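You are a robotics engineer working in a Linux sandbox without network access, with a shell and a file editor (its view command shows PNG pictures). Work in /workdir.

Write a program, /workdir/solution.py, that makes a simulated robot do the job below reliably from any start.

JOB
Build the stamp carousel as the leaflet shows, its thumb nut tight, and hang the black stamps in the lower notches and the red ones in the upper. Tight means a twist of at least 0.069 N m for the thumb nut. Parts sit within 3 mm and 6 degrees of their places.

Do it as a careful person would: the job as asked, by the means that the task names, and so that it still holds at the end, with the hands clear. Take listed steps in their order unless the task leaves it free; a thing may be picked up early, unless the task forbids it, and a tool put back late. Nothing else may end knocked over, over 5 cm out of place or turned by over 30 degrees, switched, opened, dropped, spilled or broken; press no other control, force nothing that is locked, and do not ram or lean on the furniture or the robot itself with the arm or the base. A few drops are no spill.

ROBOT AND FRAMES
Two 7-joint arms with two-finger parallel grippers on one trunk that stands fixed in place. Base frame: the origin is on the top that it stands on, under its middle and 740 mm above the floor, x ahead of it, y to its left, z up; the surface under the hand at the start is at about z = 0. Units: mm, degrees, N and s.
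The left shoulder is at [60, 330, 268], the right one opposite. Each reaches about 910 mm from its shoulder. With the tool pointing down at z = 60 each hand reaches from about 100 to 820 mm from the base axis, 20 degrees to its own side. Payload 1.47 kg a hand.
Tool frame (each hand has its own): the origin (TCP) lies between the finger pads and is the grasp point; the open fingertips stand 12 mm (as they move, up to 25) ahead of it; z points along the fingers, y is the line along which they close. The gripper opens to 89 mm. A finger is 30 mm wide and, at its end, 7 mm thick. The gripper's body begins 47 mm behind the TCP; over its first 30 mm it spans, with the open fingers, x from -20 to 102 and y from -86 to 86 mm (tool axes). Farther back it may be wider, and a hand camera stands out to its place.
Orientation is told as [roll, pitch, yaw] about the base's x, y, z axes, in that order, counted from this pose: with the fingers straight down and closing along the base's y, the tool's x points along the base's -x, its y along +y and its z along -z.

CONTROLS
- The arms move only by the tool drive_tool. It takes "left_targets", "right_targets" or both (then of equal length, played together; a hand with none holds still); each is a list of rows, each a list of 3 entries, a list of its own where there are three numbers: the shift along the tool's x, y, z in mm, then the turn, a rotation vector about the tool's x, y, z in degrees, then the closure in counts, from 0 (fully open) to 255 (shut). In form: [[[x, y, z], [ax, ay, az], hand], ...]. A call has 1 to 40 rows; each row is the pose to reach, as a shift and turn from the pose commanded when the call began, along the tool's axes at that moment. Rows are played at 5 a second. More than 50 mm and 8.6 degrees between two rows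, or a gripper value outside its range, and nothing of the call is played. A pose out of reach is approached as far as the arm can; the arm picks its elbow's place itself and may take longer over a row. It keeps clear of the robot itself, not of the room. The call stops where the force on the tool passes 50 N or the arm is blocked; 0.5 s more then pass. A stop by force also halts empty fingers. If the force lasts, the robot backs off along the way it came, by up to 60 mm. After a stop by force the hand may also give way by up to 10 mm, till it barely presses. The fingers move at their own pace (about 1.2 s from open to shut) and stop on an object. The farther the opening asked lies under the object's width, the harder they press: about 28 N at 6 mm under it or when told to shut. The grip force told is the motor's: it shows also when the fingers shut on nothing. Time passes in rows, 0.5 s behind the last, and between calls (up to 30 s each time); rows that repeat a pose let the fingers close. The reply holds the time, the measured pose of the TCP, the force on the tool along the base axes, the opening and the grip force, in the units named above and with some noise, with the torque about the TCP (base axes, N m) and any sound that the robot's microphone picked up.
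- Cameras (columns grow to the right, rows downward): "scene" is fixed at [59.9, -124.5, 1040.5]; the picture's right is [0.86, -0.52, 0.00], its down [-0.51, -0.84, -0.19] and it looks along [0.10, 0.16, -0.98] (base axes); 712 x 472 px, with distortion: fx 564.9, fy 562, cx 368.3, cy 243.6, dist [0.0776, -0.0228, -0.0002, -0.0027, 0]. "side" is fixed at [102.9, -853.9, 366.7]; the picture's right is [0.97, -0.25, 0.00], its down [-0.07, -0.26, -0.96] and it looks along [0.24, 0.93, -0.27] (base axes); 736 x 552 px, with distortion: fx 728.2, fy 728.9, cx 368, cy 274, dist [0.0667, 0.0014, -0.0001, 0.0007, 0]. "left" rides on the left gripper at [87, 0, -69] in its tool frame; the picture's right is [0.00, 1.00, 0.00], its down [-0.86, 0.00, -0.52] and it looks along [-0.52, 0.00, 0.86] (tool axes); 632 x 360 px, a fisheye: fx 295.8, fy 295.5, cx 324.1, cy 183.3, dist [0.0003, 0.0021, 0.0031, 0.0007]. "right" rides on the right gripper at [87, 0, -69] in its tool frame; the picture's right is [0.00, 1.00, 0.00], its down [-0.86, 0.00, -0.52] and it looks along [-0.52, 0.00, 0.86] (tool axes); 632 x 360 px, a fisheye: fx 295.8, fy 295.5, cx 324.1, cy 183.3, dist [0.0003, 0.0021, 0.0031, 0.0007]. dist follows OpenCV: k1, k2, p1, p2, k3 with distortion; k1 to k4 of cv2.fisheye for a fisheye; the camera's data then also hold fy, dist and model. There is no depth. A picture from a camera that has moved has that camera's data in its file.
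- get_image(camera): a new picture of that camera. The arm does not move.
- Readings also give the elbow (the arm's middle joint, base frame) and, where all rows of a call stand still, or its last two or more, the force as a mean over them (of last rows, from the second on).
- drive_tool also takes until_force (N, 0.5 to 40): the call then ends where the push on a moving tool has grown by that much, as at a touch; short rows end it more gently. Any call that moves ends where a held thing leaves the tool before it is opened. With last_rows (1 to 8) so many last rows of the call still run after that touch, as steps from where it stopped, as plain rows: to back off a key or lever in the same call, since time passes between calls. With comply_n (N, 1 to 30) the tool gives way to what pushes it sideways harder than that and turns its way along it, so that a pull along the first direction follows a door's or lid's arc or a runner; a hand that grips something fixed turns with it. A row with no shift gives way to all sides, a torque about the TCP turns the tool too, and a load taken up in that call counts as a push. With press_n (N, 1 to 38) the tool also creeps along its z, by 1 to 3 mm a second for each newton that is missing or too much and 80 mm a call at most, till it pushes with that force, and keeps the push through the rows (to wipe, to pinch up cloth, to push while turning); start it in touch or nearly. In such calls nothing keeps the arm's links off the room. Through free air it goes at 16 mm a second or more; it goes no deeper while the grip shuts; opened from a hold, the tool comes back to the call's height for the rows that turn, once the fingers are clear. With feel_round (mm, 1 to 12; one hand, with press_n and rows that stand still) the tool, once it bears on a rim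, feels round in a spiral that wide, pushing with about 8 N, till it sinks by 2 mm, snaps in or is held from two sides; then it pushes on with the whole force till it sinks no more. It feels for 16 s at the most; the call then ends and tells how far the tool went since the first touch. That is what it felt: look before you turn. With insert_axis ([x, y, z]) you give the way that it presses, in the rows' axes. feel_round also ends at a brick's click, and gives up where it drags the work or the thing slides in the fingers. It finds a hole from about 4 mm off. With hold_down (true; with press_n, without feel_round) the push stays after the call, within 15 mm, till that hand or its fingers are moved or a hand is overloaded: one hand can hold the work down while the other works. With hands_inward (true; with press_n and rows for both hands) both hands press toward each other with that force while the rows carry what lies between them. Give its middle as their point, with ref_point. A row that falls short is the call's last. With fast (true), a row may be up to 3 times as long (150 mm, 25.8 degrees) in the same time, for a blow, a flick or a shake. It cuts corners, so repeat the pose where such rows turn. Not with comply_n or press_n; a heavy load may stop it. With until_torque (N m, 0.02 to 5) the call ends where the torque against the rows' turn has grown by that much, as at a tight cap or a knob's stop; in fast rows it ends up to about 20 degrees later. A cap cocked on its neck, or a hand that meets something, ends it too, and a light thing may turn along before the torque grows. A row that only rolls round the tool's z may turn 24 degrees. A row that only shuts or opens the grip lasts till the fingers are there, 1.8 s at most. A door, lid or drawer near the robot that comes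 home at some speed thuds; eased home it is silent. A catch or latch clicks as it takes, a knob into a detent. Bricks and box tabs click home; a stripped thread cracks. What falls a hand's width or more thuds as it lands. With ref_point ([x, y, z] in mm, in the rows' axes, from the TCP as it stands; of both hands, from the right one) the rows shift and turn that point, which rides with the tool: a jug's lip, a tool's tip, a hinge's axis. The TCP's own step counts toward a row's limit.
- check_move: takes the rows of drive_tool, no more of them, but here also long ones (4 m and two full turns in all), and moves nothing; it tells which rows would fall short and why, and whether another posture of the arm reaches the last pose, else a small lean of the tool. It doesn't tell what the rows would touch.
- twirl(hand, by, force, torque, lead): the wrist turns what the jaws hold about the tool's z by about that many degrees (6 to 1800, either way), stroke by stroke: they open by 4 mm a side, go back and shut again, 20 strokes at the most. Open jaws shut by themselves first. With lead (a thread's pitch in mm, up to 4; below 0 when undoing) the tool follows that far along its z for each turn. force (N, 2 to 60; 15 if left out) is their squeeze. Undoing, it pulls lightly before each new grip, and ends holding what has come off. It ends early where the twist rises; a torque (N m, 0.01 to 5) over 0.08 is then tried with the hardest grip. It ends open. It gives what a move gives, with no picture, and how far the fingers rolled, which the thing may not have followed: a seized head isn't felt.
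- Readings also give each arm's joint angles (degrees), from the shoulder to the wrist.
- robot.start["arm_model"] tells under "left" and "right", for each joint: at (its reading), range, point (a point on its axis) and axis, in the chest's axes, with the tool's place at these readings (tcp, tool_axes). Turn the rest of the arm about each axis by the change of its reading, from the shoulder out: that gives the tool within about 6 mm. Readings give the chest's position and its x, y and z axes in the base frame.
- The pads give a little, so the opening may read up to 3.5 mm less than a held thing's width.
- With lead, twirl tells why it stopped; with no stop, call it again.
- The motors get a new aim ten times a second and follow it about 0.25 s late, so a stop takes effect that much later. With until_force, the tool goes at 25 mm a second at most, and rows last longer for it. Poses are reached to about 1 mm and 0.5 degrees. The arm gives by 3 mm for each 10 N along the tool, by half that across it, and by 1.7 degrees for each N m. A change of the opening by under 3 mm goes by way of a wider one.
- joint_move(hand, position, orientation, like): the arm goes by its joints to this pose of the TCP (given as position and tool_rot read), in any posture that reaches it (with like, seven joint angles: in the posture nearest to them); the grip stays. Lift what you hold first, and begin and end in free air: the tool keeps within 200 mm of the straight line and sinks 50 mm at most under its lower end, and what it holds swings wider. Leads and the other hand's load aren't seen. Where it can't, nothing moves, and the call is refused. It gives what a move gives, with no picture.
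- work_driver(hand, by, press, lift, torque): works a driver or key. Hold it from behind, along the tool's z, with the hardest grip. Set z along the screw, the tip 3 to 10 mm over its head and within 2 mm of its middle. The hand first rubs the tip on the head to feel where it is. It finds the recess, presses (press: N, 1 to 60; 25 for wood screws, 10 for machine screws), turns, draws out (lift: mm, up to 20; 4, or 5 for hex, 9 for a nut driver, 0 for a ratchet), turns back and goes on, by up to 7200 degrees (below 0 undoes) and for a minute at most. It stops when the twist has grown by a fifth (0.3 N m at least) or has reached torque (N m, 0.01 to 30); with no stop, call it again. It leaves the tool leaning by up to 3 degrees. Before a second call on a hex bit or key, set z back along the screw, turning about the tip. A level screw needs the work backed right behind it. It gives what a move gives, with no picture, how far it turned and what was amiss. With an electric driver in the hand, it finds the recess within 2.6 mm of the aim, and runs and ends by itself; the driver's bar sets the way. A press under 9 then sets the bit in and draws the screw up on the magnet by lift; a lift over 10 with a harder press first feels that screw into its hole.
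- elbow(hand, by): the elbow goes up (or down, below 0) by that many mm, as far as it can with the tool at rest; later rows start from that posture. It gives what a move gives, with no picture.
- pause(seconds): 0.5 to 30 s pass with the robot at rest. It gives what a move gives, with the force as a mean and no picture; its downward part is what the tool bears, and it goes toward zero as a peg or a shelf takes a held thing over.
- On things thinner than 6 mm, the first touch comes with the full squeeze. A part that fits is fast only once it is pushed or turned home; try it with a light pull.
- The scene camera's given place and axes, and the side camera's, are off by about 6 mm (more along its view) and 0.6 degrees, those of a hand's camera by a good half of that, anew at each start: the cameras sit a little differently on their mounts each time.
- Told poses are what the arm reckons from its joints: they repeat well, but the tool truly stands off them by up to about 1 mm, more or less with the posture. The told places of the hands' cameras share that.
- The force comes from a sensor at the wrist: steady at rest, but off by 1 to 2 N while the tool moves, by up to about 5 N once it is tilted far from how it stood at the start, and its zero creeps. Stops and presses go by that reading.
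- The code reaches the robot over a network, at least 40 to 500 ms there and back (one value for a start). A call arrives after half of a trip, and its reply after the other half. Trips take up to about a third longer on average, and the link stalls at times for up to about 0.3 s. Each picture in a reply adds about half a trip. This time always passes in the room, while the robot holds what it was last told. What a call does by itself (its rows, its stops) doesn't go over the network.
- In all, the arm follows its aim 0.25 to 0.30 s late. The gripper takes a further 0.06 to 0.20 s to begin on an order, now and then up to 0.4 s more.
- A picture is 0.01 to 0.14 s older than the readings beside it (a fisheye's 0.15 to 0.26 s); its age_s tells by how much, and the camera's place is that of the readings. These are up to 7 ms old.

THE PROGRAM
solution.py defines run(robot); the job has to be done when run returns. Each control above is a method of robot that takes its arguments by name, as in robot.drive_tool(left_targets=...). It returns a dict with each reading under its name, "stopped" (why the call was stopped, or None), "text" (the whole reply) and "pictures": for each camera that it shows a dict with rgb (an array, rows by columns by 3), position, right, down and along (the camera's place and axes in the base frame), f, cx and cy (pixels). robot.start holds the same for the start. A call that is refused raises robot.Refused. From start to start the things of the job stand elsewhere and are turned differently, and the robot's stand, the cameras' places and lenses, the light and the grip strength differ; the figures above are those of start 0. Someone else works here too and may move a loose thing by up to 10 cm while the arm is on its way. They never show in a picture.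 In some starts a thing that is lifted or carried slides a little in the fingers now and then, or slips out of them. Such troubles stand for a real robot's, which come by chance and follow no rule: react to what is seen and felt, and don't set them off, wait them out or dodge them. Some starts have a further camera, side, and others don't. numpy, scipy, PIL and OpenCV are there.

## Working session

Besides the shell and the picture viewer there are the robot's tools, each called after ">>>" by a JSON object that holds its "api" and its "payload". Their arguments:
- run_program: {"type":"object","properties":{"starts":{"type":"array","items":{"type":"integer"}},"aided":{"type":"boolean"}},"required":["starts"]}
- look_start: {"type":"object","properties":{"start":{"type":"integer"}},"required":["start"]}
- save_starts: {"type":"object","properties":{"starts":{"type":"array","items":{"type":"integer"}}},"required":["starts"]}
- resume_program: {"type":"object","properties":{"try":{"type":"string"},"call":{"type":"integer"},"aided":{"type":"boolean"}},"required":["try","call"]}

Start 0 reads:
time_s: 0.0
left_position: [524.9, 66.9, 272.2]
left_tool_rot: [0.0, 0.0, 0.1]
left_contact_force: [0.0, 0.0, 0.0]
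left_torque: [0.0, 0.0, 0.0]
left_finger_gap: 88.8
left_grip_force: 0.0
left_joint angles: [4.4, 12.4, 28.2, 95.9, -6.1, 73.1, -146.1]
left_elbow: [165.9, 297.1, 544.1]
right_position: [382.1, -260.2, 353.7]
right_tool_rot: [0.0, 0.0, 0.1]
right_contact_force: [0.0, 0.0, 0.0]
right_torque: [0.0, 0.0, 0.0]
right_finger_gap: 88.8
right_grip_force: 0.1
right_joint angles: [74.5, -43.3, -40.4, 121.4, -26.4, 93.7, -139.2]
right_elbow: [47.0, -505.0, 509.1]
chest position: [0.0, -0.1, 268.0]
chest axes: [[1.0, 0.0004, 0.0], [-0.0004, 1.0, 0.0], [0.0, 0.0, 1.0]]
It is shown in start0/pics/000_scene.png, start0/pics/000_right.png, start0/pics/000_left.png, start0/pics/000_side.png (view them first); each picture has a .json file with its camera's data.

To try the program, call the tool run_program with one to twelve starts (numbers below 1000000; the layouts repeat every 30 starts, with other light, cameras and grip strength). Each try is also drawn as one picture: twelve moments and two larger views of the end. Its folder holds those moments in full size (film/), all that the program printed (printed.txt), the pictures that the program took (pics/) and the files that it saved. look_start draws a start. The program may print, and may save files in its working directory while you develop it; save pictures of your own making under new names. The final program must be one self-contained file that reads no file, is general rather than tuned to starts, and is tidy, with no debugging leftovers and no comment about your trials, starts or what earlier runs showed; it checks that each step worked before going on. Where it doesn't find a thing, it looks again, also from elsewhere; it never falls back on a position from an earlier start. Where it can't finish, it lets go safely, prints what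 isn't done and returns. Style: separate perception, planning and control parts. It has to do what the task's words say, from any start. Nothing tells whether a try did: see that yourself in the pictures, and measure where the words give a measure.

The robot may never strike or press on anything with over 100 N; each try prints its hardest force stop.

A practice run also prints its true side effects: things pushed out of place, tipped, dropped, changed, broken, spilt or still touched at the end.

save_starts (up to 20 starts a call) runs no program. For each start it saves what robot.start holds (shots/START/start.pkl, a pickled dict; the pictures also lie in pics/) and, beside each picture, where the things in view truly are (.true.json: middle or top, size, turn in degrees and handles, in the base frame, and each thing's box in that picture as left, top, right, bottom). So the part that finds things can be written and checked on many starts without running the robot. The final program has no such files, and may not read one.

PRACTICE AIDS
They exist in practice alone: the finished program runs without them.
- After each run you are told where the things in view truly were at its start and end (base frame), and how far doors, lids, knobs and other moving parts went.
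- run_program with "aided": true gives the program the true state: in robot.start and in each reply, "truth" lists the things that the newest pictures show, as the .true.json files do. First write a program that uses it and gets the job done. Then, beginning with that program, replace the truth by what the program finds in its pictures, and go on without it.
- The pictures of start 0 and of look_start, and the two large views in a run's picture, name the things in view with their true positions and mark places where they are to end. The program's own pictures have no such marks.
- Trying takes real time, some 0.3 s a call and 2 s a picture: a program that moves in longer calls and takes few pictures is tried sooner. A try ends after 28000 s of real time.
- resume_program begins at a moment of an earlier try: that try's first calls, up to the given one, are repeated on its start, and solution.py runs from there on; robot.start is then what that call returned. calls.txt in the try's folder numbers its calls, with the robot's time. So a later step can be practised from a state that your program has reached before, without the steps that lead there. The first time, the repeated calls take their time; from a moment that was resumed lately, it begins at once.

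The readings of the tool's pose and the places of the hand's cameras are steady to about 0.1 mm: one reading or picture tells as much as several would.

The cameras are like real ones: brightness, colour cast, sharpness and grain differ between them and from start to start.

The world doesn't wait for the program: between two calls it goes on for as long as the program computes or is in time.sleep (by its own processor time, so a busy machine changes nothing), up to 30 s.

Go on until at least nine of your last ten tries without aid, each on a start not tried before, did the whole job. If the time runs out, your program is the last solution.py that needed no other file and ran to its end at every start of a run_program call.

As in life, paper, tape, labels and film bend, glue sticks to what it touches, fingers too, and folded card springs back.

```bash
cd /workdir; ls -laR . | head -50; for f in start0/pics/*.json; do echo $f; cat $f; echo; done; nproc; free -g; python3 -V
```

```text
.:
total 16
drwxr-xr-x  4 agent agent 4096 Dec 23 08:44 .
drwxr-xr-x 22 root  root  4096 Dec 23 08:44 ..
drwxr-xr-x  2 agent agent 4096 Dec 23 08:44 pics
drwxr-xr-x  3 agent agent 4096 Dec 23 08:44 start0

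./pics:
total 8
drwxr-xr-x 2 agent agent 4096 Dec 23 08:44 .
drwxr-xr-x 4 agent agent 4096 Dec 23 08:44 ..

./start0:
total 12
drwxr-xr-x 3 agent agent 4096 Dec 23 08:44 .
drwxr-xr-x 4 agent agent 4096 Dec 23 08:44 ..
drwxr-xr-x 2 agent agent 4096 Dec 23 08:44 pics

./start0/pics:
total 1572
drwxr-xr-x 2 agent agent   4096 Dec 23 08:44 .
drwxr-xr-x 3 agent agent   4096 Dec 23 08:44 ..
-rw-r--r-- 1 agent agent    261 Jan  1  1970 000_left.json
-rw-r--r-- 1 agent agent 285208 Jan  1  1970 000_left.png
-rw-r--r-- 1 agent agent    269 Jan  1  1970 000_right.json
-rw-r--r-- 1 agent agent 261144 Jan  1  1970 000_right.png
-rw-r--r-- 1 agent agent    276 Jan  1  1970 000_scene.json
-rw-r--r-- 1 agent agent 473477 Jan  1  1970 000_scene.png
-rw-r--r-- 1 agent agent    274 Jan  1  1970 000_side.json
-rw-r--r-- 1 agent agent 559422 Jan  1  1970 000_side.png
start0/pics/000_left.json
{"position": [437.7, 68.6, 342.1], "right": [0.0001, 1.0, 0.0], "down": [0.8562, -0.0001, 0.5167], "along": [0.5167, -0.0, -0.8562], "f": 295.8, "cx": 324.1, "cy": 183.3, "fy": 295.5, "dist": [0.0003, 0.0021, 0.0031, 0.0007], "model": "fisheye", "age_s": 0.205}
start0/pics/000_right.json
{"position": [294.7, -258.8, 423.3], "right": [-0.0003, 1.0, 0.0008], "down": [0.8564, -0.0002, 0.5164], "along": [0.5164, 0.0008, -0.8564], "f": 295.8, "cx": 324.1, "cy": 183.3, "fy": 295.5, "dist": [0.0003, 0.0021, 0.0031, 0.0007], "model": "fisheye", "age_s": 0.191}
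start0/pics/000_scene.json
{"position": [59.9, -124.5, 1040.5], "right": [0.8569, -0.5156, 0.0], "down": [-0.5061, -0.8411, -0.1907], "along": [0.0983, 0.1634, -0.9816], "f": 564.9, "cx": 368.3, "cy": 243.6, "fy": 562.0, "dist": [0.0776, -0.0228, -0.0002, -0.0027, 0], "model": "radial", "age_s": 0.035}
start0/pics/000_side.json
{"position": [102.9, -853.9, 366.7], "right": [0.9684, -0.2493, 0.0], "down": [-0.0664, -0.2579, -0.9639], "along": [0.2403, 0.9335, -0.2663], "f": 728.2, "cx": 368.0, "cy": 274.0, "fy": 728.9, "dist": [0.0667, 0.0014, -0.0001, 0.0007, 0], "model": "radial", "age_s": 0.035}
2
               total        used        free      shared  buff/cache   available
Mem:               3           0           3           0           0           3
Swap:              0           0           0
Python 3.13.15
```

View /workdir/start0/pics/000_scene.png

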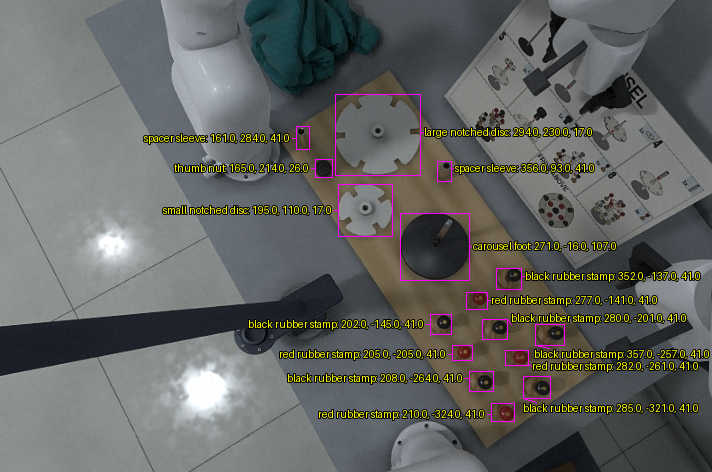

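View /workdir/start0/pics/000_right.png

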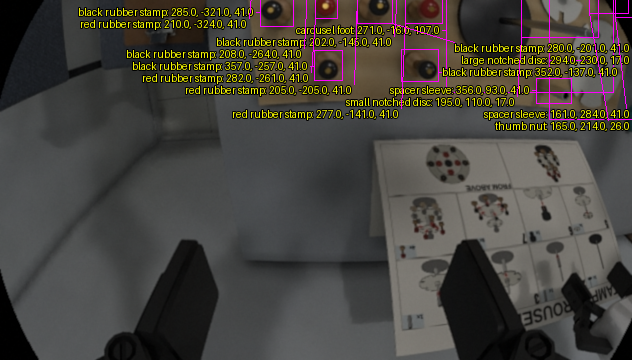

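View /workdir/start0/pics/000_left.png

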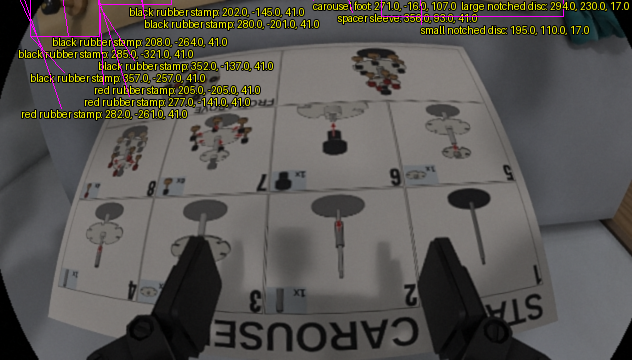

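View /workdir/start0/pics/000_side.png

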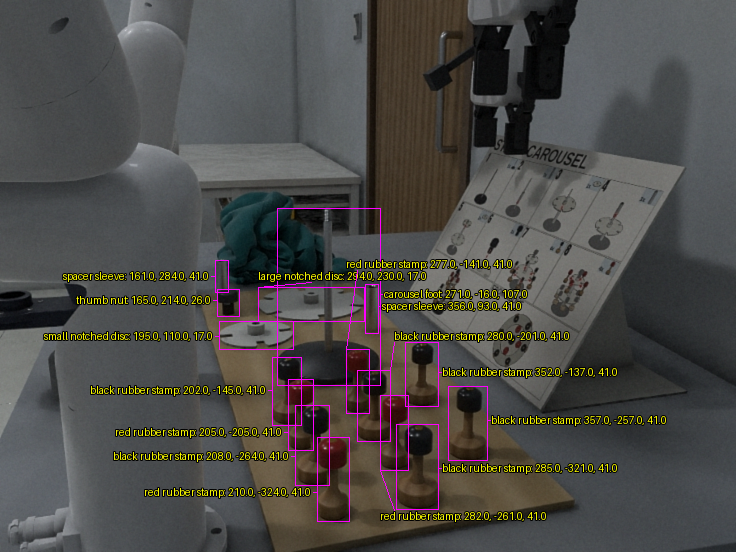

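>>> {"api": "save_starts", "payload": {"starts": [0,1,2,3,4,5,6,7,8,9,10,11,12,13,14,15,16,17,18,19]}}

```text
shots/0: start.pkl, pics/000_scene.true.json, pics/000_right.true.json, pics/000_left.true.json, pics/000_side.true.json
shots/1: start.pkl, pics/000_scene.true.json, pics/000_right.true.json, pics/000_left.true.json, pics/000_side.true.json
shots/2: start.pkl, pics/000_scene.true.json, pics/000_right.true.json, pics/000_left.true.json, pics/000_side.true.json
shots/3: start.pkl, pics/000_scene.true.json, pics/000_right.true.json, pics/000_left.true.json, pics/000_side.true.json
shots/4: start.pkl, pics/000_scene.true.json, pics/000_right.true.json, pics/000_left.true.json, pics/000_side.true.json
shots/5: start.pkl, pics/000_scene.true.json, pics/000_right.true.json, pics/000_left.true.json, pics/000_side.true.json
shots/6: start.pkl, pics/000_scene.true.json, pics/000_right.true.json, pics/000_left.true.json, pics/000_side.true.json
shots/7: start.pkl, pics/000_scene.true.json, pics/000_right.true.json, pics/000_left.true.json, pics/000_side.true.json
shots/8: start.pkl, pics/000_scene.true.json, pics/000_right.true.json, pics/000_left.true.json, pics/000_side.true.json
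shots/9: start.pkl, pics/000_scene.true.json, pics/000_right.true.json, pics/000_left.true.json, pics/000_side.true.json
shots/10: start.pkl, pics/000_scene.true.json, pics/000_right.true.json, pics/000_left.true.json, pics/000_side.true.json
shots/11: start.pkl, pics/000_scene.true.json, pics/000_right.true.json, pics/000_left.true.json, pics/000_side.true.json
shots/12: start.pkl, pics/000_scene.true.json, pics/000_right.true.json, pics/000_left.true.json, pics/000_side.true.json
shots/13: start.pkl, pics/000_scene.true.json, pics/000_right.true.json, pics/000_left.true.json, pics/000_side.true.json
shots/14: start.pkl, pics/000_scene.true.json, pics/000_right.true.json, pics/000_left.true.json, pics/000_side.true.json
shots/15: start.pkl, pics/000_scene.true.json, pics/000_right.true.json, pics/000_left.true.json, pics/000_side.true.json
shots/16: start.pkl, pics/000_scene.true.json, pics/000_right.true.json, pics/000_left.true.json, pics/000_side.true.json
shots/17: start.pkl, pics/000_scene.true.json, pics/000_right.true.json, pics/000_left.true.json, pics/000_side.true.json
shots/18: start.pkl, pics/000_scene.true.json, pics/000_right.true.json, pics/000_left.true.json, pics/000_side.true.json
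shots/19: start.pkl, pics/000_scene.true.json, pics/000_right.true.json, pics/000_left.true.json, pics/000_side.true.json
```

>>> {"api": "save_starts", "payload": {"starts": [20,21,22,23,24,25,26,27,28,29]}}

```text
shots/20: start.pkl, pics/000_scene.true.json, pics/000_right.true.json, pics/000_left.true.json, pics/000_side.true.json
shots/21: start.pkl, pics/000_scene.true.json, pics/000_right.true.json, pics/000_left.true.json, pics/000_side.true.json
shots/22: start.pkl, pics/000_scene.true.json, pics/000_right.true.json, pics/000_left.true.json, pics/000_side.true.json
shots/23: start.pkl, pics/000_scene.true.json, pics/000_right.true.json, pics/000_left.true.json, pics/000_side.true.json
shots/24: start.pkl, pics/000_scene.true.json, pics/000_right.true.json, pics/000_left.true.json, pics/000_side.true.json
shots/25: start.pkl, pics/000_scene.true.json, pics/000_right.true.json, pics/000_left.true.json, pics/000_side.true.json
shots/26: start.pkl, pics/000_scene.true.json, pics/000_right.true.json, pics/000_left.true.json, pics/000_side.true.json
shots/27: start.pkl, pics/000_scene.true.json, pics/000_right.true.json, pics/000_left.true.json, pics/000_side.true.json
shots/28: start.pkl, pics/000_scene.true.json, pics/000_right.true.json, pics/000_left.true.json, pics/000_side.true.json
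shots/29: start.pkl, pics/000_scene.true.json, pics/000_right.true.json, pics/000_left.true.json, pics/000_side.true.json
```

```bash
cd /workdir; ls shots/0 shots/0/pics; cat shots/0/pics/000_scene.true.json; echo; python3 -c "
import pickle
s=pickle.load(open('shots/0/start.pkl','rb'))
for k,v in s.items():
    if k=='pictures':
        for c,p in v.items(): print(c,{a:(b if a!='rgb' else b.shape) for a,b in p.items()})
    else: print(k,repr(v))
"; pip list 2>/dev/null
```

```text
shots/0:
pics
start.pkl

shots/0/pics:
000_left.json
000_left.png
000_left.true.json
000_right.json
000_right.png
000_right.true.json
000_scene.json
000_scene.png
000_scene.true.json
000_side.json
000_side.png
000_side.true.json
{"time_s": 0.0, "things": [{"name": "carousel foot", "centre": [271.0, -16.0, 107.0], "size": [128.0, 128.0, 198.0], "yaw": -87.0, "tilt": 0, "foot_top_z": [8.0, 207.0], "box": [400, 213, 469, 280]}, {"name": "spacer sleeve", "centre": [356.0, 93.0, 41.0], "size": [18.0, 18.0, 65.0], "yaw": -87.0, "tilt": 0, "foot_top_z": [8.0, 73.0], "box": [437, 161, 451, 181]}, {"name": "large notched disc", "centre": [294.0, 230.0, 17.0], "size": [165.0, 166.0, 18.0], "yaw": -87.0, "tilt": 0, "foot_top_z": [8.0, 26.0], "box": [335, 94, 420, 175]}, {"name": "black rubber stamp", "centre": [202.0, -145.0, 41.0], "size": [36.0, 36.0, 66.0], "yaw": -87.0, "tilt": 0, "foot_top_z": [8.0, 74.0], "box": [430, 314, 451, 334]}, {"name": "black rubber stamp", "centre": [208.0, -264.0, 41.0], "size": [36.0, 36.0, 66.0], "yaw": -87.0, "tilt": 0, "foot_top_z": [8.0, 74.0], "box": [469, 371, 493, 391]}, {"name": "black rubber stamp", "centre": [280.0, -201.0, 41.0], "size": [36.0, 36.0, 66.0], "yaw": -87.0, "tilt": 0, "foot_top_z": [8.0, 74.0], "box": [482, 319, 507, 339]}, {"name": "black rubber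 stamp", "centre": [285.0, -321.0, 41.0], "size": [36.0, 36.0, 66.0], "yaw": -87.0, "tilt": 0, "foot_top_z": [8.0, 74.0], "box": [523, 376, 550, 398]}, {"name": "black rubber stamp", "centre": [352.0, -137.0, 41.0], "size": [36.0, 36.0, 66.0], "yaw": -87.0, "tilt": 0, "foot_top_z": [8.0, 74.0], "box": [496, 268, 521, 289]}, {"name": "black rubber stamp", "centre": [357.0, -257.0, 41.0], "size": [36.0, 36.0, 66.0], "yaw": -87.0, "tilt": 0, "foot_top_z": [8.0, 74.0], "box": [535, 324, 564, 345]}, {"name": "spacer sleeve", "centre": [161.0, 284.0, 41.0], "size": [18.0, 18.0, 65.0], "yaw": -87.0, "tilt": 0, "foot_top_z": [8.0, 73.0], "box": [296, 126, 309, 149]}, {"name": "small notched disc", "centre": [195.0, 110.0, 17.0], "size": [101.0, 101.0, 18.0], "yaw": -87.0, "tilt": 0, "foot_top_z": [8.0, 26.0], "box": [338, 184, 392, 236]}, {"name": "red rubber stamp", "centre": [205.0, -205.0, 41.0], "size": [26.0, 26.0, 66.0], "yaw": -87.0, "tilt": 0, "foot_top_z": [8.0, 74.0], "box": [452, 345, 472, 360]}, {"name": "red rubber stamp", "centre": [210.0, -324.0, 41.0], "size": [26.0, 26.0, 66.0], "yaw": -87.0, "tilt": 0, "foot_top_z": [8.0, 74.0], "box": [491, 403, 514, 421]}, {"name": "red rubber stamp", "centre": [277.0, -141.0, 41.0], "size": [26.0, 26.0, 66.0], "yaw": -87.0, "tilt": 0, "foot_top_z": [8.0, 74.0], "box": [466, 292, 487, 309]}, {"name": "red rubber stamp", "centre": [282.0, -261.0, 41.0], "size": [26.0, 26.0, 66.0], "yaw": -87.0, "tilt": 0, "foot_top_z": [8.0, 74.0], "box": [505, 350, 528, 365]}, {"name": "thumb nut", "centre": [165.0, 214.0, 26.0], "size": [32.0, 32.0, 35.0], "yaw": -87.0, "tilt": 0, "foot_top_z": [8.0, 43.0], "box": [315, 159, 332, 177]}]}
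stopped None
text 'time_s: 0.0\nleft_position: [524.9, 66.9, 272.2]\nleft_tool_rot: [0.0, 0.0, 0.1]\nleft_contact_force: [0.0, 0.0, 0.0]\nleft_torque: [0.0, 0.0, 0.0]\nleft_finger_gap: 88.8\nleft_grip_force: 0.0\nleft_joint angles: [4.4, 12.4, 28.2, 95.9, -6.1, 73.1, -146.1]\nleft_elbow: [165.9, 297.1, 544.1]\nright_position: [382.1, -260.2, 353.7]\nright_tool_rot: [0.0, 0.0, 0.1]\nright_contact_force: [0.0, 0.0, 0.0]\nright_torque: [0.0, 0.0, 0.0]\nright_finger_gap: 88.8\nright_grip_force: 0.1\nright_joint angles: [74.5, -43.3, -40.4, 121.4, -26.4, 93.7, -139.2]\nright_elbow: [47.0, -505.0, 509.1]\nchest position: [0.0, -0.1, 268.0]\nchest axes: [[1.0, 0.0004, 0.0], [-0.0004, 1.0, 0.0], [0.0, 0.0, 1.0]]'
time_s 0.0
left_position [524.9, 66.9, 272.2]
left_tool_rot [0.0, 0.0, 0.1]
left_contact_force [0.0, 0.0, 0.0]
left_torque [0.0, 0.0, 0.0]
left_finger_gap 88.8
left_grip_force 0.0
left_joint angles [4.4, 12.4, 28.2, 95.9, -6.1, 73.1, -146.1]
left_elbow [165.9, 297.1, 544.1]
right_position [382.1, -260.2, 353.7]
right_tool_rot [0.0, 0.0, 0.1]
right_contact_force [0.0, 0.0, 0.0]
right_torque [0.0, 0.0, 0.0]
right_finger_gap 88.8
right_grip_force 0.1
right_joint angles [74.5, -43.3, -40.4, 121.4, -26.4, 93.7, -139.2]
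right_elbow [47.0, -505.0, 509.1]
chest position [0.0, -0.1, 268.0]
chest axes [[1.0, 0.0004, 0.0], [-0.0004, 1.0, 0.0], [0.0, 0.0, 1.0]]
scene {'position': array([  59.9, -124.5, 1040.5]), 'right': array([ 0.8569, -0.5156,  0.    ]), 'down': array([-0.5061, -0.8411, -0.1907]), 'along': array([ 0.0983,  0.1634, -0.9816]), 'f': 564.9, 'cx': 368.3, 'cy': 243.6, 'fy': 562.0, 'dist': array([ 0.0776, -0.0228, -0.0002, -0.0027,  0.    ]), 'model': 'radial', 'age_s': 0.035, 'rgb': (472, 712, 3)}
right {'position': array([ 294.7, -258.8,  423.3]), 'right': array([-3.e-04,  1.e+00,  8.e-04]), 'down': array([ 8.564e-01, -2.000e-04,  5.164e-01]), 'along': array([ 5.164e-01,  8.000e-04, -8.564e-01]), 'f': 295.8, 'cx': 324.1, 'cy': 183.3, 'fy': 295.5, 'dist': array([0.0003, 0.0021, 0.0031, 0.0007]), 'model': 'fisheye', 'age_s': 0.191, 'rgb': (360, 632, 3)}
left {'position': array([437.7,  68.6, 342.1]), 'right': array([1.e-04, 1.e+00, 0.e+00]), 'down': array([ 8.562e-01, -1.000e-04,  5.167e-01]), 'along': array([ 0.5167, -0.    , -0.8562]), 'f': 295.8, 'cx': 324.1, 'cy': 183.3, 'fy': 295.5, 'dist': array([0.0003, 0.0021, 0.0031, 0.0007]), 'model': 'fisheye', 'age_s': 0.205, 'rgb': (360, 632, 3)}
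side {'position': array([ 102.9, -853.9,  366.7]), 'right': array([ 0.9684, -0.2493,  0.    ]), 'down': array([-0.0664, -0.2579, -0.9639]), 'along': array([ 0.2403,  0.9335, -0.2663]), 'f': 728.2, 'cx': 368.0, 'cy': 274.0, 'fy': 728.9, 'dist': array([ 0.0667,  0.0014, -0.0001,  0.0007,  0.    ]), 'model': 'radial', 'age_s': 0.035, 'rgb': (552, 736, 3)}
arm_model {'left': {'at': [4.37, 12.39, 28.22, 95.95, -6.08, 73.15, -146.15], 'range': [[-175.0, 175.0], [-116.0, 118.0], [-175.0, 175.0], [-3.0, 181.0], [-175.0, 175.0], [-95.0, 178.0], [-175.0, 175.0]], 'point': [[60.0, 330.0, 0.0], [60.0, 330.0, 0.0], [122.7, 325.2, 286.2], [165.8, 297.0, 276.3], [461.4, 109.1, 251.0], [461.4, 109.1, 251.0], [524.6, 66.8, 154.0]], 'axis': [[0.0, 0.0, -1.0], [0.0762, 0.9971, 0.0], [-0.2139, 0.0164, -0.9767], [0.5276, 0.8434, -0.1014], [-0.7955, 0.5325, 0.2893], [0.5562, 0.831, 0.0], [-0.0006, 0.0004, 1.0]], 'slides': [False, False, False, False, False, False, False], 'tcp': [524.7, 66.7, 4.2], 'tool_axes': [[-1.0, -0.001, -0.0006], [-0.001, 1.0, -0.0004], [0.0006, -0.0004, -1.0]]}, 'right': {'at': [74.5, -43.27, -40.4, 121.44, -26.43, 93.73, -139.23], 'range': [[-175.0, 175.0], [-116.0, 118.0], [-175.0, 175.0], [-3.0, 181.0], [-175.0, 175.0], [-95.0, 178.0], [-175.0, 175.0]], 'point': [[60.0, -330.0, 0.0], [60.0, -330.0, 0.0], [6.3, -523.5, 213.4], [46.9, -504.6, 240.8], [324.5, -310.1, 332.5], [324.5, -310.1, 332.5], [382.1, -260.4, 235.5]], 'axis': [[0.0, 0.0, 1.0], [-0.9636, 0.2672, 0.0], [-0.1832, -0.6606, 0.7281], [-0.6078, 0.6582, 0.4443], [0.7548, 0.6527, 0.0655], [-0.6541, 0.7564, 0.0002], [0.0003, 0.0005, -1.0]], 'slides': [False, False, False, False, False, False, False], 'tcp': [382.1, -260.3, 85.7], 'tool_axes': [[-1.0, -0.0014, -0.0003], [-0.0014, 1.0, 0.0005], [0.0003, 0.0005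, -1.0]]}}
```

```bash
cd /workdir; mkdir -p tmp; python3 -c "
import pickle, numpy as np, cv2, json
from PIL import Image
ims=[]
for i in range(30):
    s=pickle.load(open(f'shots/{i}/start.pkl','rb'))
    p=s['pictures']
    print(i, list(p), s['left_position'], s['right_position'], s['left_tool_rot'], s['right_tool_rot'], p['scene']['position'], p['scene']['rgb'].shape, round(p['scene']['f']), p['left']['rgb'].shape, p['left']['f'], s['chest position'], s['arm_model']['left']['point'][0])
    im=cv2.resize(p['scene']['rgb'],(600,400),interpolation=cv2.INTER_AREA)
    cv2.putText(im,str(i),(5,30),0,1,(255,255,0),2)
    ims.append(im)
for k in range(0,30,9):
    sub=ims[k:k+9]
    while len(sub)<9: sub.append(np.zeros_like(ims[0]))
    Image.fromarray(np.vstack([np.hstack(sub[j:j+3]) for j in (0,3,6)])).save(f'tmp/m{k}.png')
"
python3 -c "import numpy, scipy, cv2, PIL; print(numpy.__version__, scipy.__version__, cv2.__version__, PIL.__version__)"; python3 -c "import matplotlib" ; python3 -c "import mujoco"; python3 -c "import torch"; which gcc
```

```text
0 ['scene', 'right', 'left', 'side'] [524.9, 66.9, 272.2] [382.1, -260.2, 353.7] [0.0, 0.0, 0.1] [0.0, 0.0, 0.1] [  59.9 -124.5 1040.5] (472, 712, 3) 565 (360, 632, 3) 295.8 [0.0, -0.1, 268.0] [60.0, 330.0, 0.0]
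1 ['scene', 'right', 'left', 'side'] [447.6, 117.1, 274.1] [392.8, -244.9, 335.6] [0.0, 0.0, 0.1] [0.0, 0.0, 0.0] [  -3.5 -186.7 1003.7] (472, 712, 3) 580 (360, 632, 3) 295.8 [0.3, -0.0, 268.1] [60.0, 330.0, 0.0]
2 ['scene', 'right', 'left', 'side'] [380.6, 92.0, 289.3] [331.5, -208.2, 363.8] [0.0, -0.1, 0.0] [0.0, 0.0, 0.1] [ -26.2 -115.4 1006.2] (472, 712, 3) 641 (360, 632, 3) 295.8 [0.1, 0.0, 268.1] [60.0, 330.0, 0.0]
3 ['scene', 'right', 'left', 'side'] [527.6, 83.0, 363.4] [322.0, -223.1, 361.2] [0.0, 0.0, 0.1] [-0.1, 0.1, -0.1] [ -95.8  -31.6 1011.9] (472, 712, 3) 505 (360, 632, 3) 295.8 [-0.0, -0.0, 267.8] [60.0, 330.0, 0.0]
4 ['scene', 'right', 'left', 'side'] [455.4, 82.3, 255.6] [401.1, -231.2, 329.7] [0.0, 0.0, 0.1] [-0.1, 0.0, 0.0] [  52.2   66.4 1025.1] (472, 712, 3) 470 (360, 632, 3) 295.8 [0.1, 0.1, 267.9] [60.0, 330.0, 0.0]
5 ['scene', 'right', 'left', 'side'] [384.4, 73.0, 338.5] [378.8, -266.0, 323.7] [0.0, 0.0, 0.1] [0.0, -0.2, 0.0] [ -54.4  -62.6 1015.9] (472, 712, 3) 603 (360, 632, 3) 295.8 [0.1, 0.1, 267.9] [60.0, 330.0, 0.0]
6 ['scene', 'right', 'left', 'side'] [443.7, 129.5, 262.3] [391.1, -247.7, 327.1] [0.0, 0.1, 0.1] [0.0, -0.1, 0.0] [ -40.5  -62.6 1013.3] (472, 712, 3) 611 (360, 632, 3) 295.8 [0.1, 0.0, 267.9] [60.0, 330.0, 0.0]
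7 ['scene', 'right', 'left', 'side'] [384.1, 76.7, 349.1] [404.5, -224.8, 333.6] [0.0, 0.0, 0.0] [0.0, 0.0, 0.1] [-65.8 -47.7 997.6] (472, 712, 3) 641 (360, 632, 3) 295.8 [-0.1, 0.2, 268.0] [60.0, 330.0, 0.0]
8 ['scene', 'right', 'left', 'side'] [381.7, 87.1, 355.4] [393.3, -243.9, 339.6] [0.0, 0.0, 0.0] [0.0, 0.1, 0.2] [  97.8 -145.  1054.7] (472, 712, 3) 540 (360, 632, 3) 295.8 [-0.0, 0.1, 268.1] [60.0, 330.0, 0.0]
9 ['scene', 'right', 'left', 'side'] [370.7, 124.0, 315.1] [379.0, -265.4, 309.4] [0.0, 0.0, 0.0] [0.0, -0.1, 0.1] [ 121.2  -39.3 1031.2] (472, 712, 3) 596 (360, 632, 3) 295.8 [0.0, 0.0, 268.0] [60.0, 330.0, 0.0]
10 ['scene', 'right', 'left', 'side'] [449.9, 108.2, 281.3] [377.5, -266.9, 291.9] [0.0, 0.0, 0.1] [0.0, -0.1, 0.1] [  87.7   14.  1055.9] (472, 712, 3) 462 (360, 632, 3) 295.8 [-0.0, -0.1, 267.8] [60.0, 330.0, 0.0]
11 ['scene', 'right', 'left', 'side'] [373.6, 118.1, 328.7] [398.6, -309.9, 282.2] [0.0, 0.0, 0.1] [-0.1, 0.0, 0.0] [ -16.8 -145.4 1010.6] (472, 712, 3) 622 (360, 632, 3) 295.8 [-0.1, -0.0, 268.0] [60.0, 330.0, 0.0]
12 ['scene', 'right', 'left', 'side'] [448.3, 115.6, 255.6] [403.4, -227.6, 264.8] [0.0, 0.0, 0.0] [0.0, -0.1, 0.0] [-116.9   -1.1  979.4] (472, 712, 3) 627 (360, 632, 3) 295.8 [0.1, 0.0, 267.9] [60.0, 330.0, 0.0]
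13 ['scene', 'right', 'left', 'side'] [458.5, 62.8, 356.8] [376.3, -326.0, 319.2] [0.0, 0.0, 0.0] [-0.1, 0.0, 0.1] [  54.7 -148.9 1034.4] (472, 712, 3) 555 (360, 632, 3) 295.8 [0.0, 0.0, 268.1] [60.0, 330.0, 0.0]
14 ['scene', 'right', 'left', 'side'] [386.8, 61.0, 294.3] [421.7, -261.0, 318.7] [-0.1, -0.1, 0.0] [-0.1, 0.1, 0.0] [   4.6 -188.5 1022.9] (472, 712, 3) 641 (360, 632, 3) 295.8 [-0.1, -0.0, 268.1] [60.0, 330.0, 0.0]
15 ['scene', 'right', 'left', 'side'] [379.4, 94.0, 307.7] [391.0, -247.6, 301.5] [0.0, 0.1, 0.2] [-0.1, 0.0, 0.0] [ -73.9 -100.5 1002.5] (472, 712, 3) 635 (360, 632, 3) 295.8 [-0.0, 0.2, 268.1] [60.0, 330.0, 0.0]
16 ['scene', 'right', 'left', 'side'] [387.0, 62.1, 327.7] [348.3, -178.9, 331.2] [-0.1, -0.1, 0.0] [0.0, 0.0, 0.0] [  61.7  -13.3 1053. ] (472, 712, 3) 641 (360, 632, 3) 295.8 [0.1, -0.0, 268.1] [60.0, 330.0, 0.0]
17 ['scene', 'right', 'left', 'side'] [387.3, 58.1, 317.2] [393.0, -244.4, 280.6] [-0.1, -0.1, 0.0] [-0.2, 0.0, 0.0] [-92.5  -5.6 784.7] (472, 712, 3) 369 (360, 632, 3) 295.8 [0.1, -0.1, 268.1] [60.0, 330.0, 0.0]
18 ['scene', 'right', 'left', 'side'] [377.9, 102.2, 353.2] [368.7, -280.6, 330.1] [0.0, 0.0, 0.0] [0.0, -0.1, 0.0] [-131.8   51.7 1360. ] (472, 712, 3) 641 (360, 632, 3) 295.8 [-0.0, -0.0, 268.1] [60.0, 330.0, 0.0]
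19 ['scene', 'right', 'left', 'side'] [383.3, 81.2, 311.0] [385.5, -255.7, 284.2] [0.0, -0.1, -0.1] [0.0, -0.1, 0.0] [-178.6  -31.7 1326.3] (472, 712, 3) 641 (360, 632, 3) 295.8 [0.2, 0.1, 268.0] [60.0, 330.0, 0.0]
20 ['scene', 'right', 'left', 'side'] [377.5, 103.2, 350.6] [332.3, -208.4, 360.7] [0.0, 0.0, 0.0] [0.1, 0.1, 0.0] [-30.9 188.  990.9] (472, 712, 3) 447 (360, 632, 3) 295.8 [0.1, -0.1, 268.1] [60.0, 330.0, 0.0]
21 ['scene', 'right', 'left', 'side'] [372.5, 120.1, 303.9] [419.3, -300.7, 273.6] [0.0, 0.0, 0.0] [0.0, 0.0, 0.0] [  -7.5 -141.2 1003.7] (472, 712, 3) 591 (360, 632, 3) 295.8 [-0.0, 0.1, 268.1] [60.0, 330.0, 0.0]
22 ['scene', 'right', 'left', 'side'] [450.6, 104.5, 269.7] [375.5, -270.8, 363.7] [0.0, 0.0, 0.0] [0.0, -0.1, 0.0] [   9.1  161.5 1008.4] (472, 712, 3) 418 (360, 632, 3) 295.8 [-0.1, -0.0, 267.9] [60.0, 330.0, 0.0]
23 ['scene', 'right', 'left', 'side'] [459.4, 58.0, 270.1] [330.3, -210.8, 353.3] [0.0, 0.0, 0.0] [0.0, 0.0, 0.0] [  60.9   78.8 1045.2] (472, 712, 3) 416 (360, 632, 3) 295.8 [0.1, -0.0, 267.9] [60.0, 330.0, 0.0]
24 ['scene', 'right', 'left', 'side'] [494.8, 91.4, 297.6] [388.4, -251.3, 276.6] [0.0, 0.0, 0.0] [-0.1, 0.0, 0.2] [-170.6 -295.1 1322.9] (472, 712, 3) 641 (360, 632, 3) 295.8 [-0.1, -0.1, 268.0] [60.0, 330.0, 0.0]
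25 ['scene', 'right', 'left', 'side'] [455.1, 83.5, 276.0] [342.5, -189.5, 363.0] [0.0, 0.1, 0.1] [0.0, 0.0, 0.1] [ -79.2  -49.9 1004.2] (472, 712, 3) 614 (360, 632, 3) 295.8 [0.2, -0.1, 268.2] [60.0, 330.0, 0.0]
26 ['scene', 'right', 'left', 'side'] [443.8, 131.7, 267.5] [395.4, -240.4, 286.8] [0.0, 0.0, 0.0] [0.0, 0.0, 0.0] [-106.4  -33.9 1362.9] (472, 712, 3) 641 (360, 632, 3) 295.8 [-0.3, 0.1, 267.8] [60.0, 330.0, 0.0]
27 ['scene', 'right', 'left', 'side'] [447.1, 121.1, 285.0] [324.4, -219.0, 361.6] [-0.1, -0.1, 0.1] [0.0, 0.0, 0.1] [   5.6  -72.5 1020.9] (472, 712, 3) 572 (360, 632, 3) 295.8 [-0.1, 0.0, 268.1] [60.0, 330.0, 0.0]
28 ['scene', 'right', 'left', 'side'] [456.1, 77.6, 266.5] [346.7, -182.1, 330.0] [0.0, 0.0, 0.0] [0.0, 0.0, 0.0] [-92.3  -5.3 784.9] (472, 712, 3) 364 (360, 632, 3) 295.8 [0.1, -0.1, 268.1] [60.0, 330.0, 0.0]
29 ['scene', 'right', 'left', 'side'] [460.1, 48.7, 233.3] [473.6, -349.6, 257.8] [0.0, 0.1, 0.0] [0.0, 0.0, 0.0] [ -11.9  -82.6 1034.9] (472, 712, 3) 605 (360, 632, 3) 295.8 [0.0, 0.0, 268.0] [60.0, 330.0, 0.0]
2.3.5 1.16.1 4.12.0 12.3.0Traceback (most recent call last):
  File "<string>", line 1, in <module>
    import matplotlib
ModuleNotFoundError: No module named 'matplotlib'
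Traceback (most recent call last):
  File "<string>", line 1, in <module>
    import torch
ModuleNotFoundError: No module named 'torch'
which: no gcc in (/usr/local/sbin:/usr/local/bin:/usr/sbin:/usr/bin:/sbin:/bin)
```

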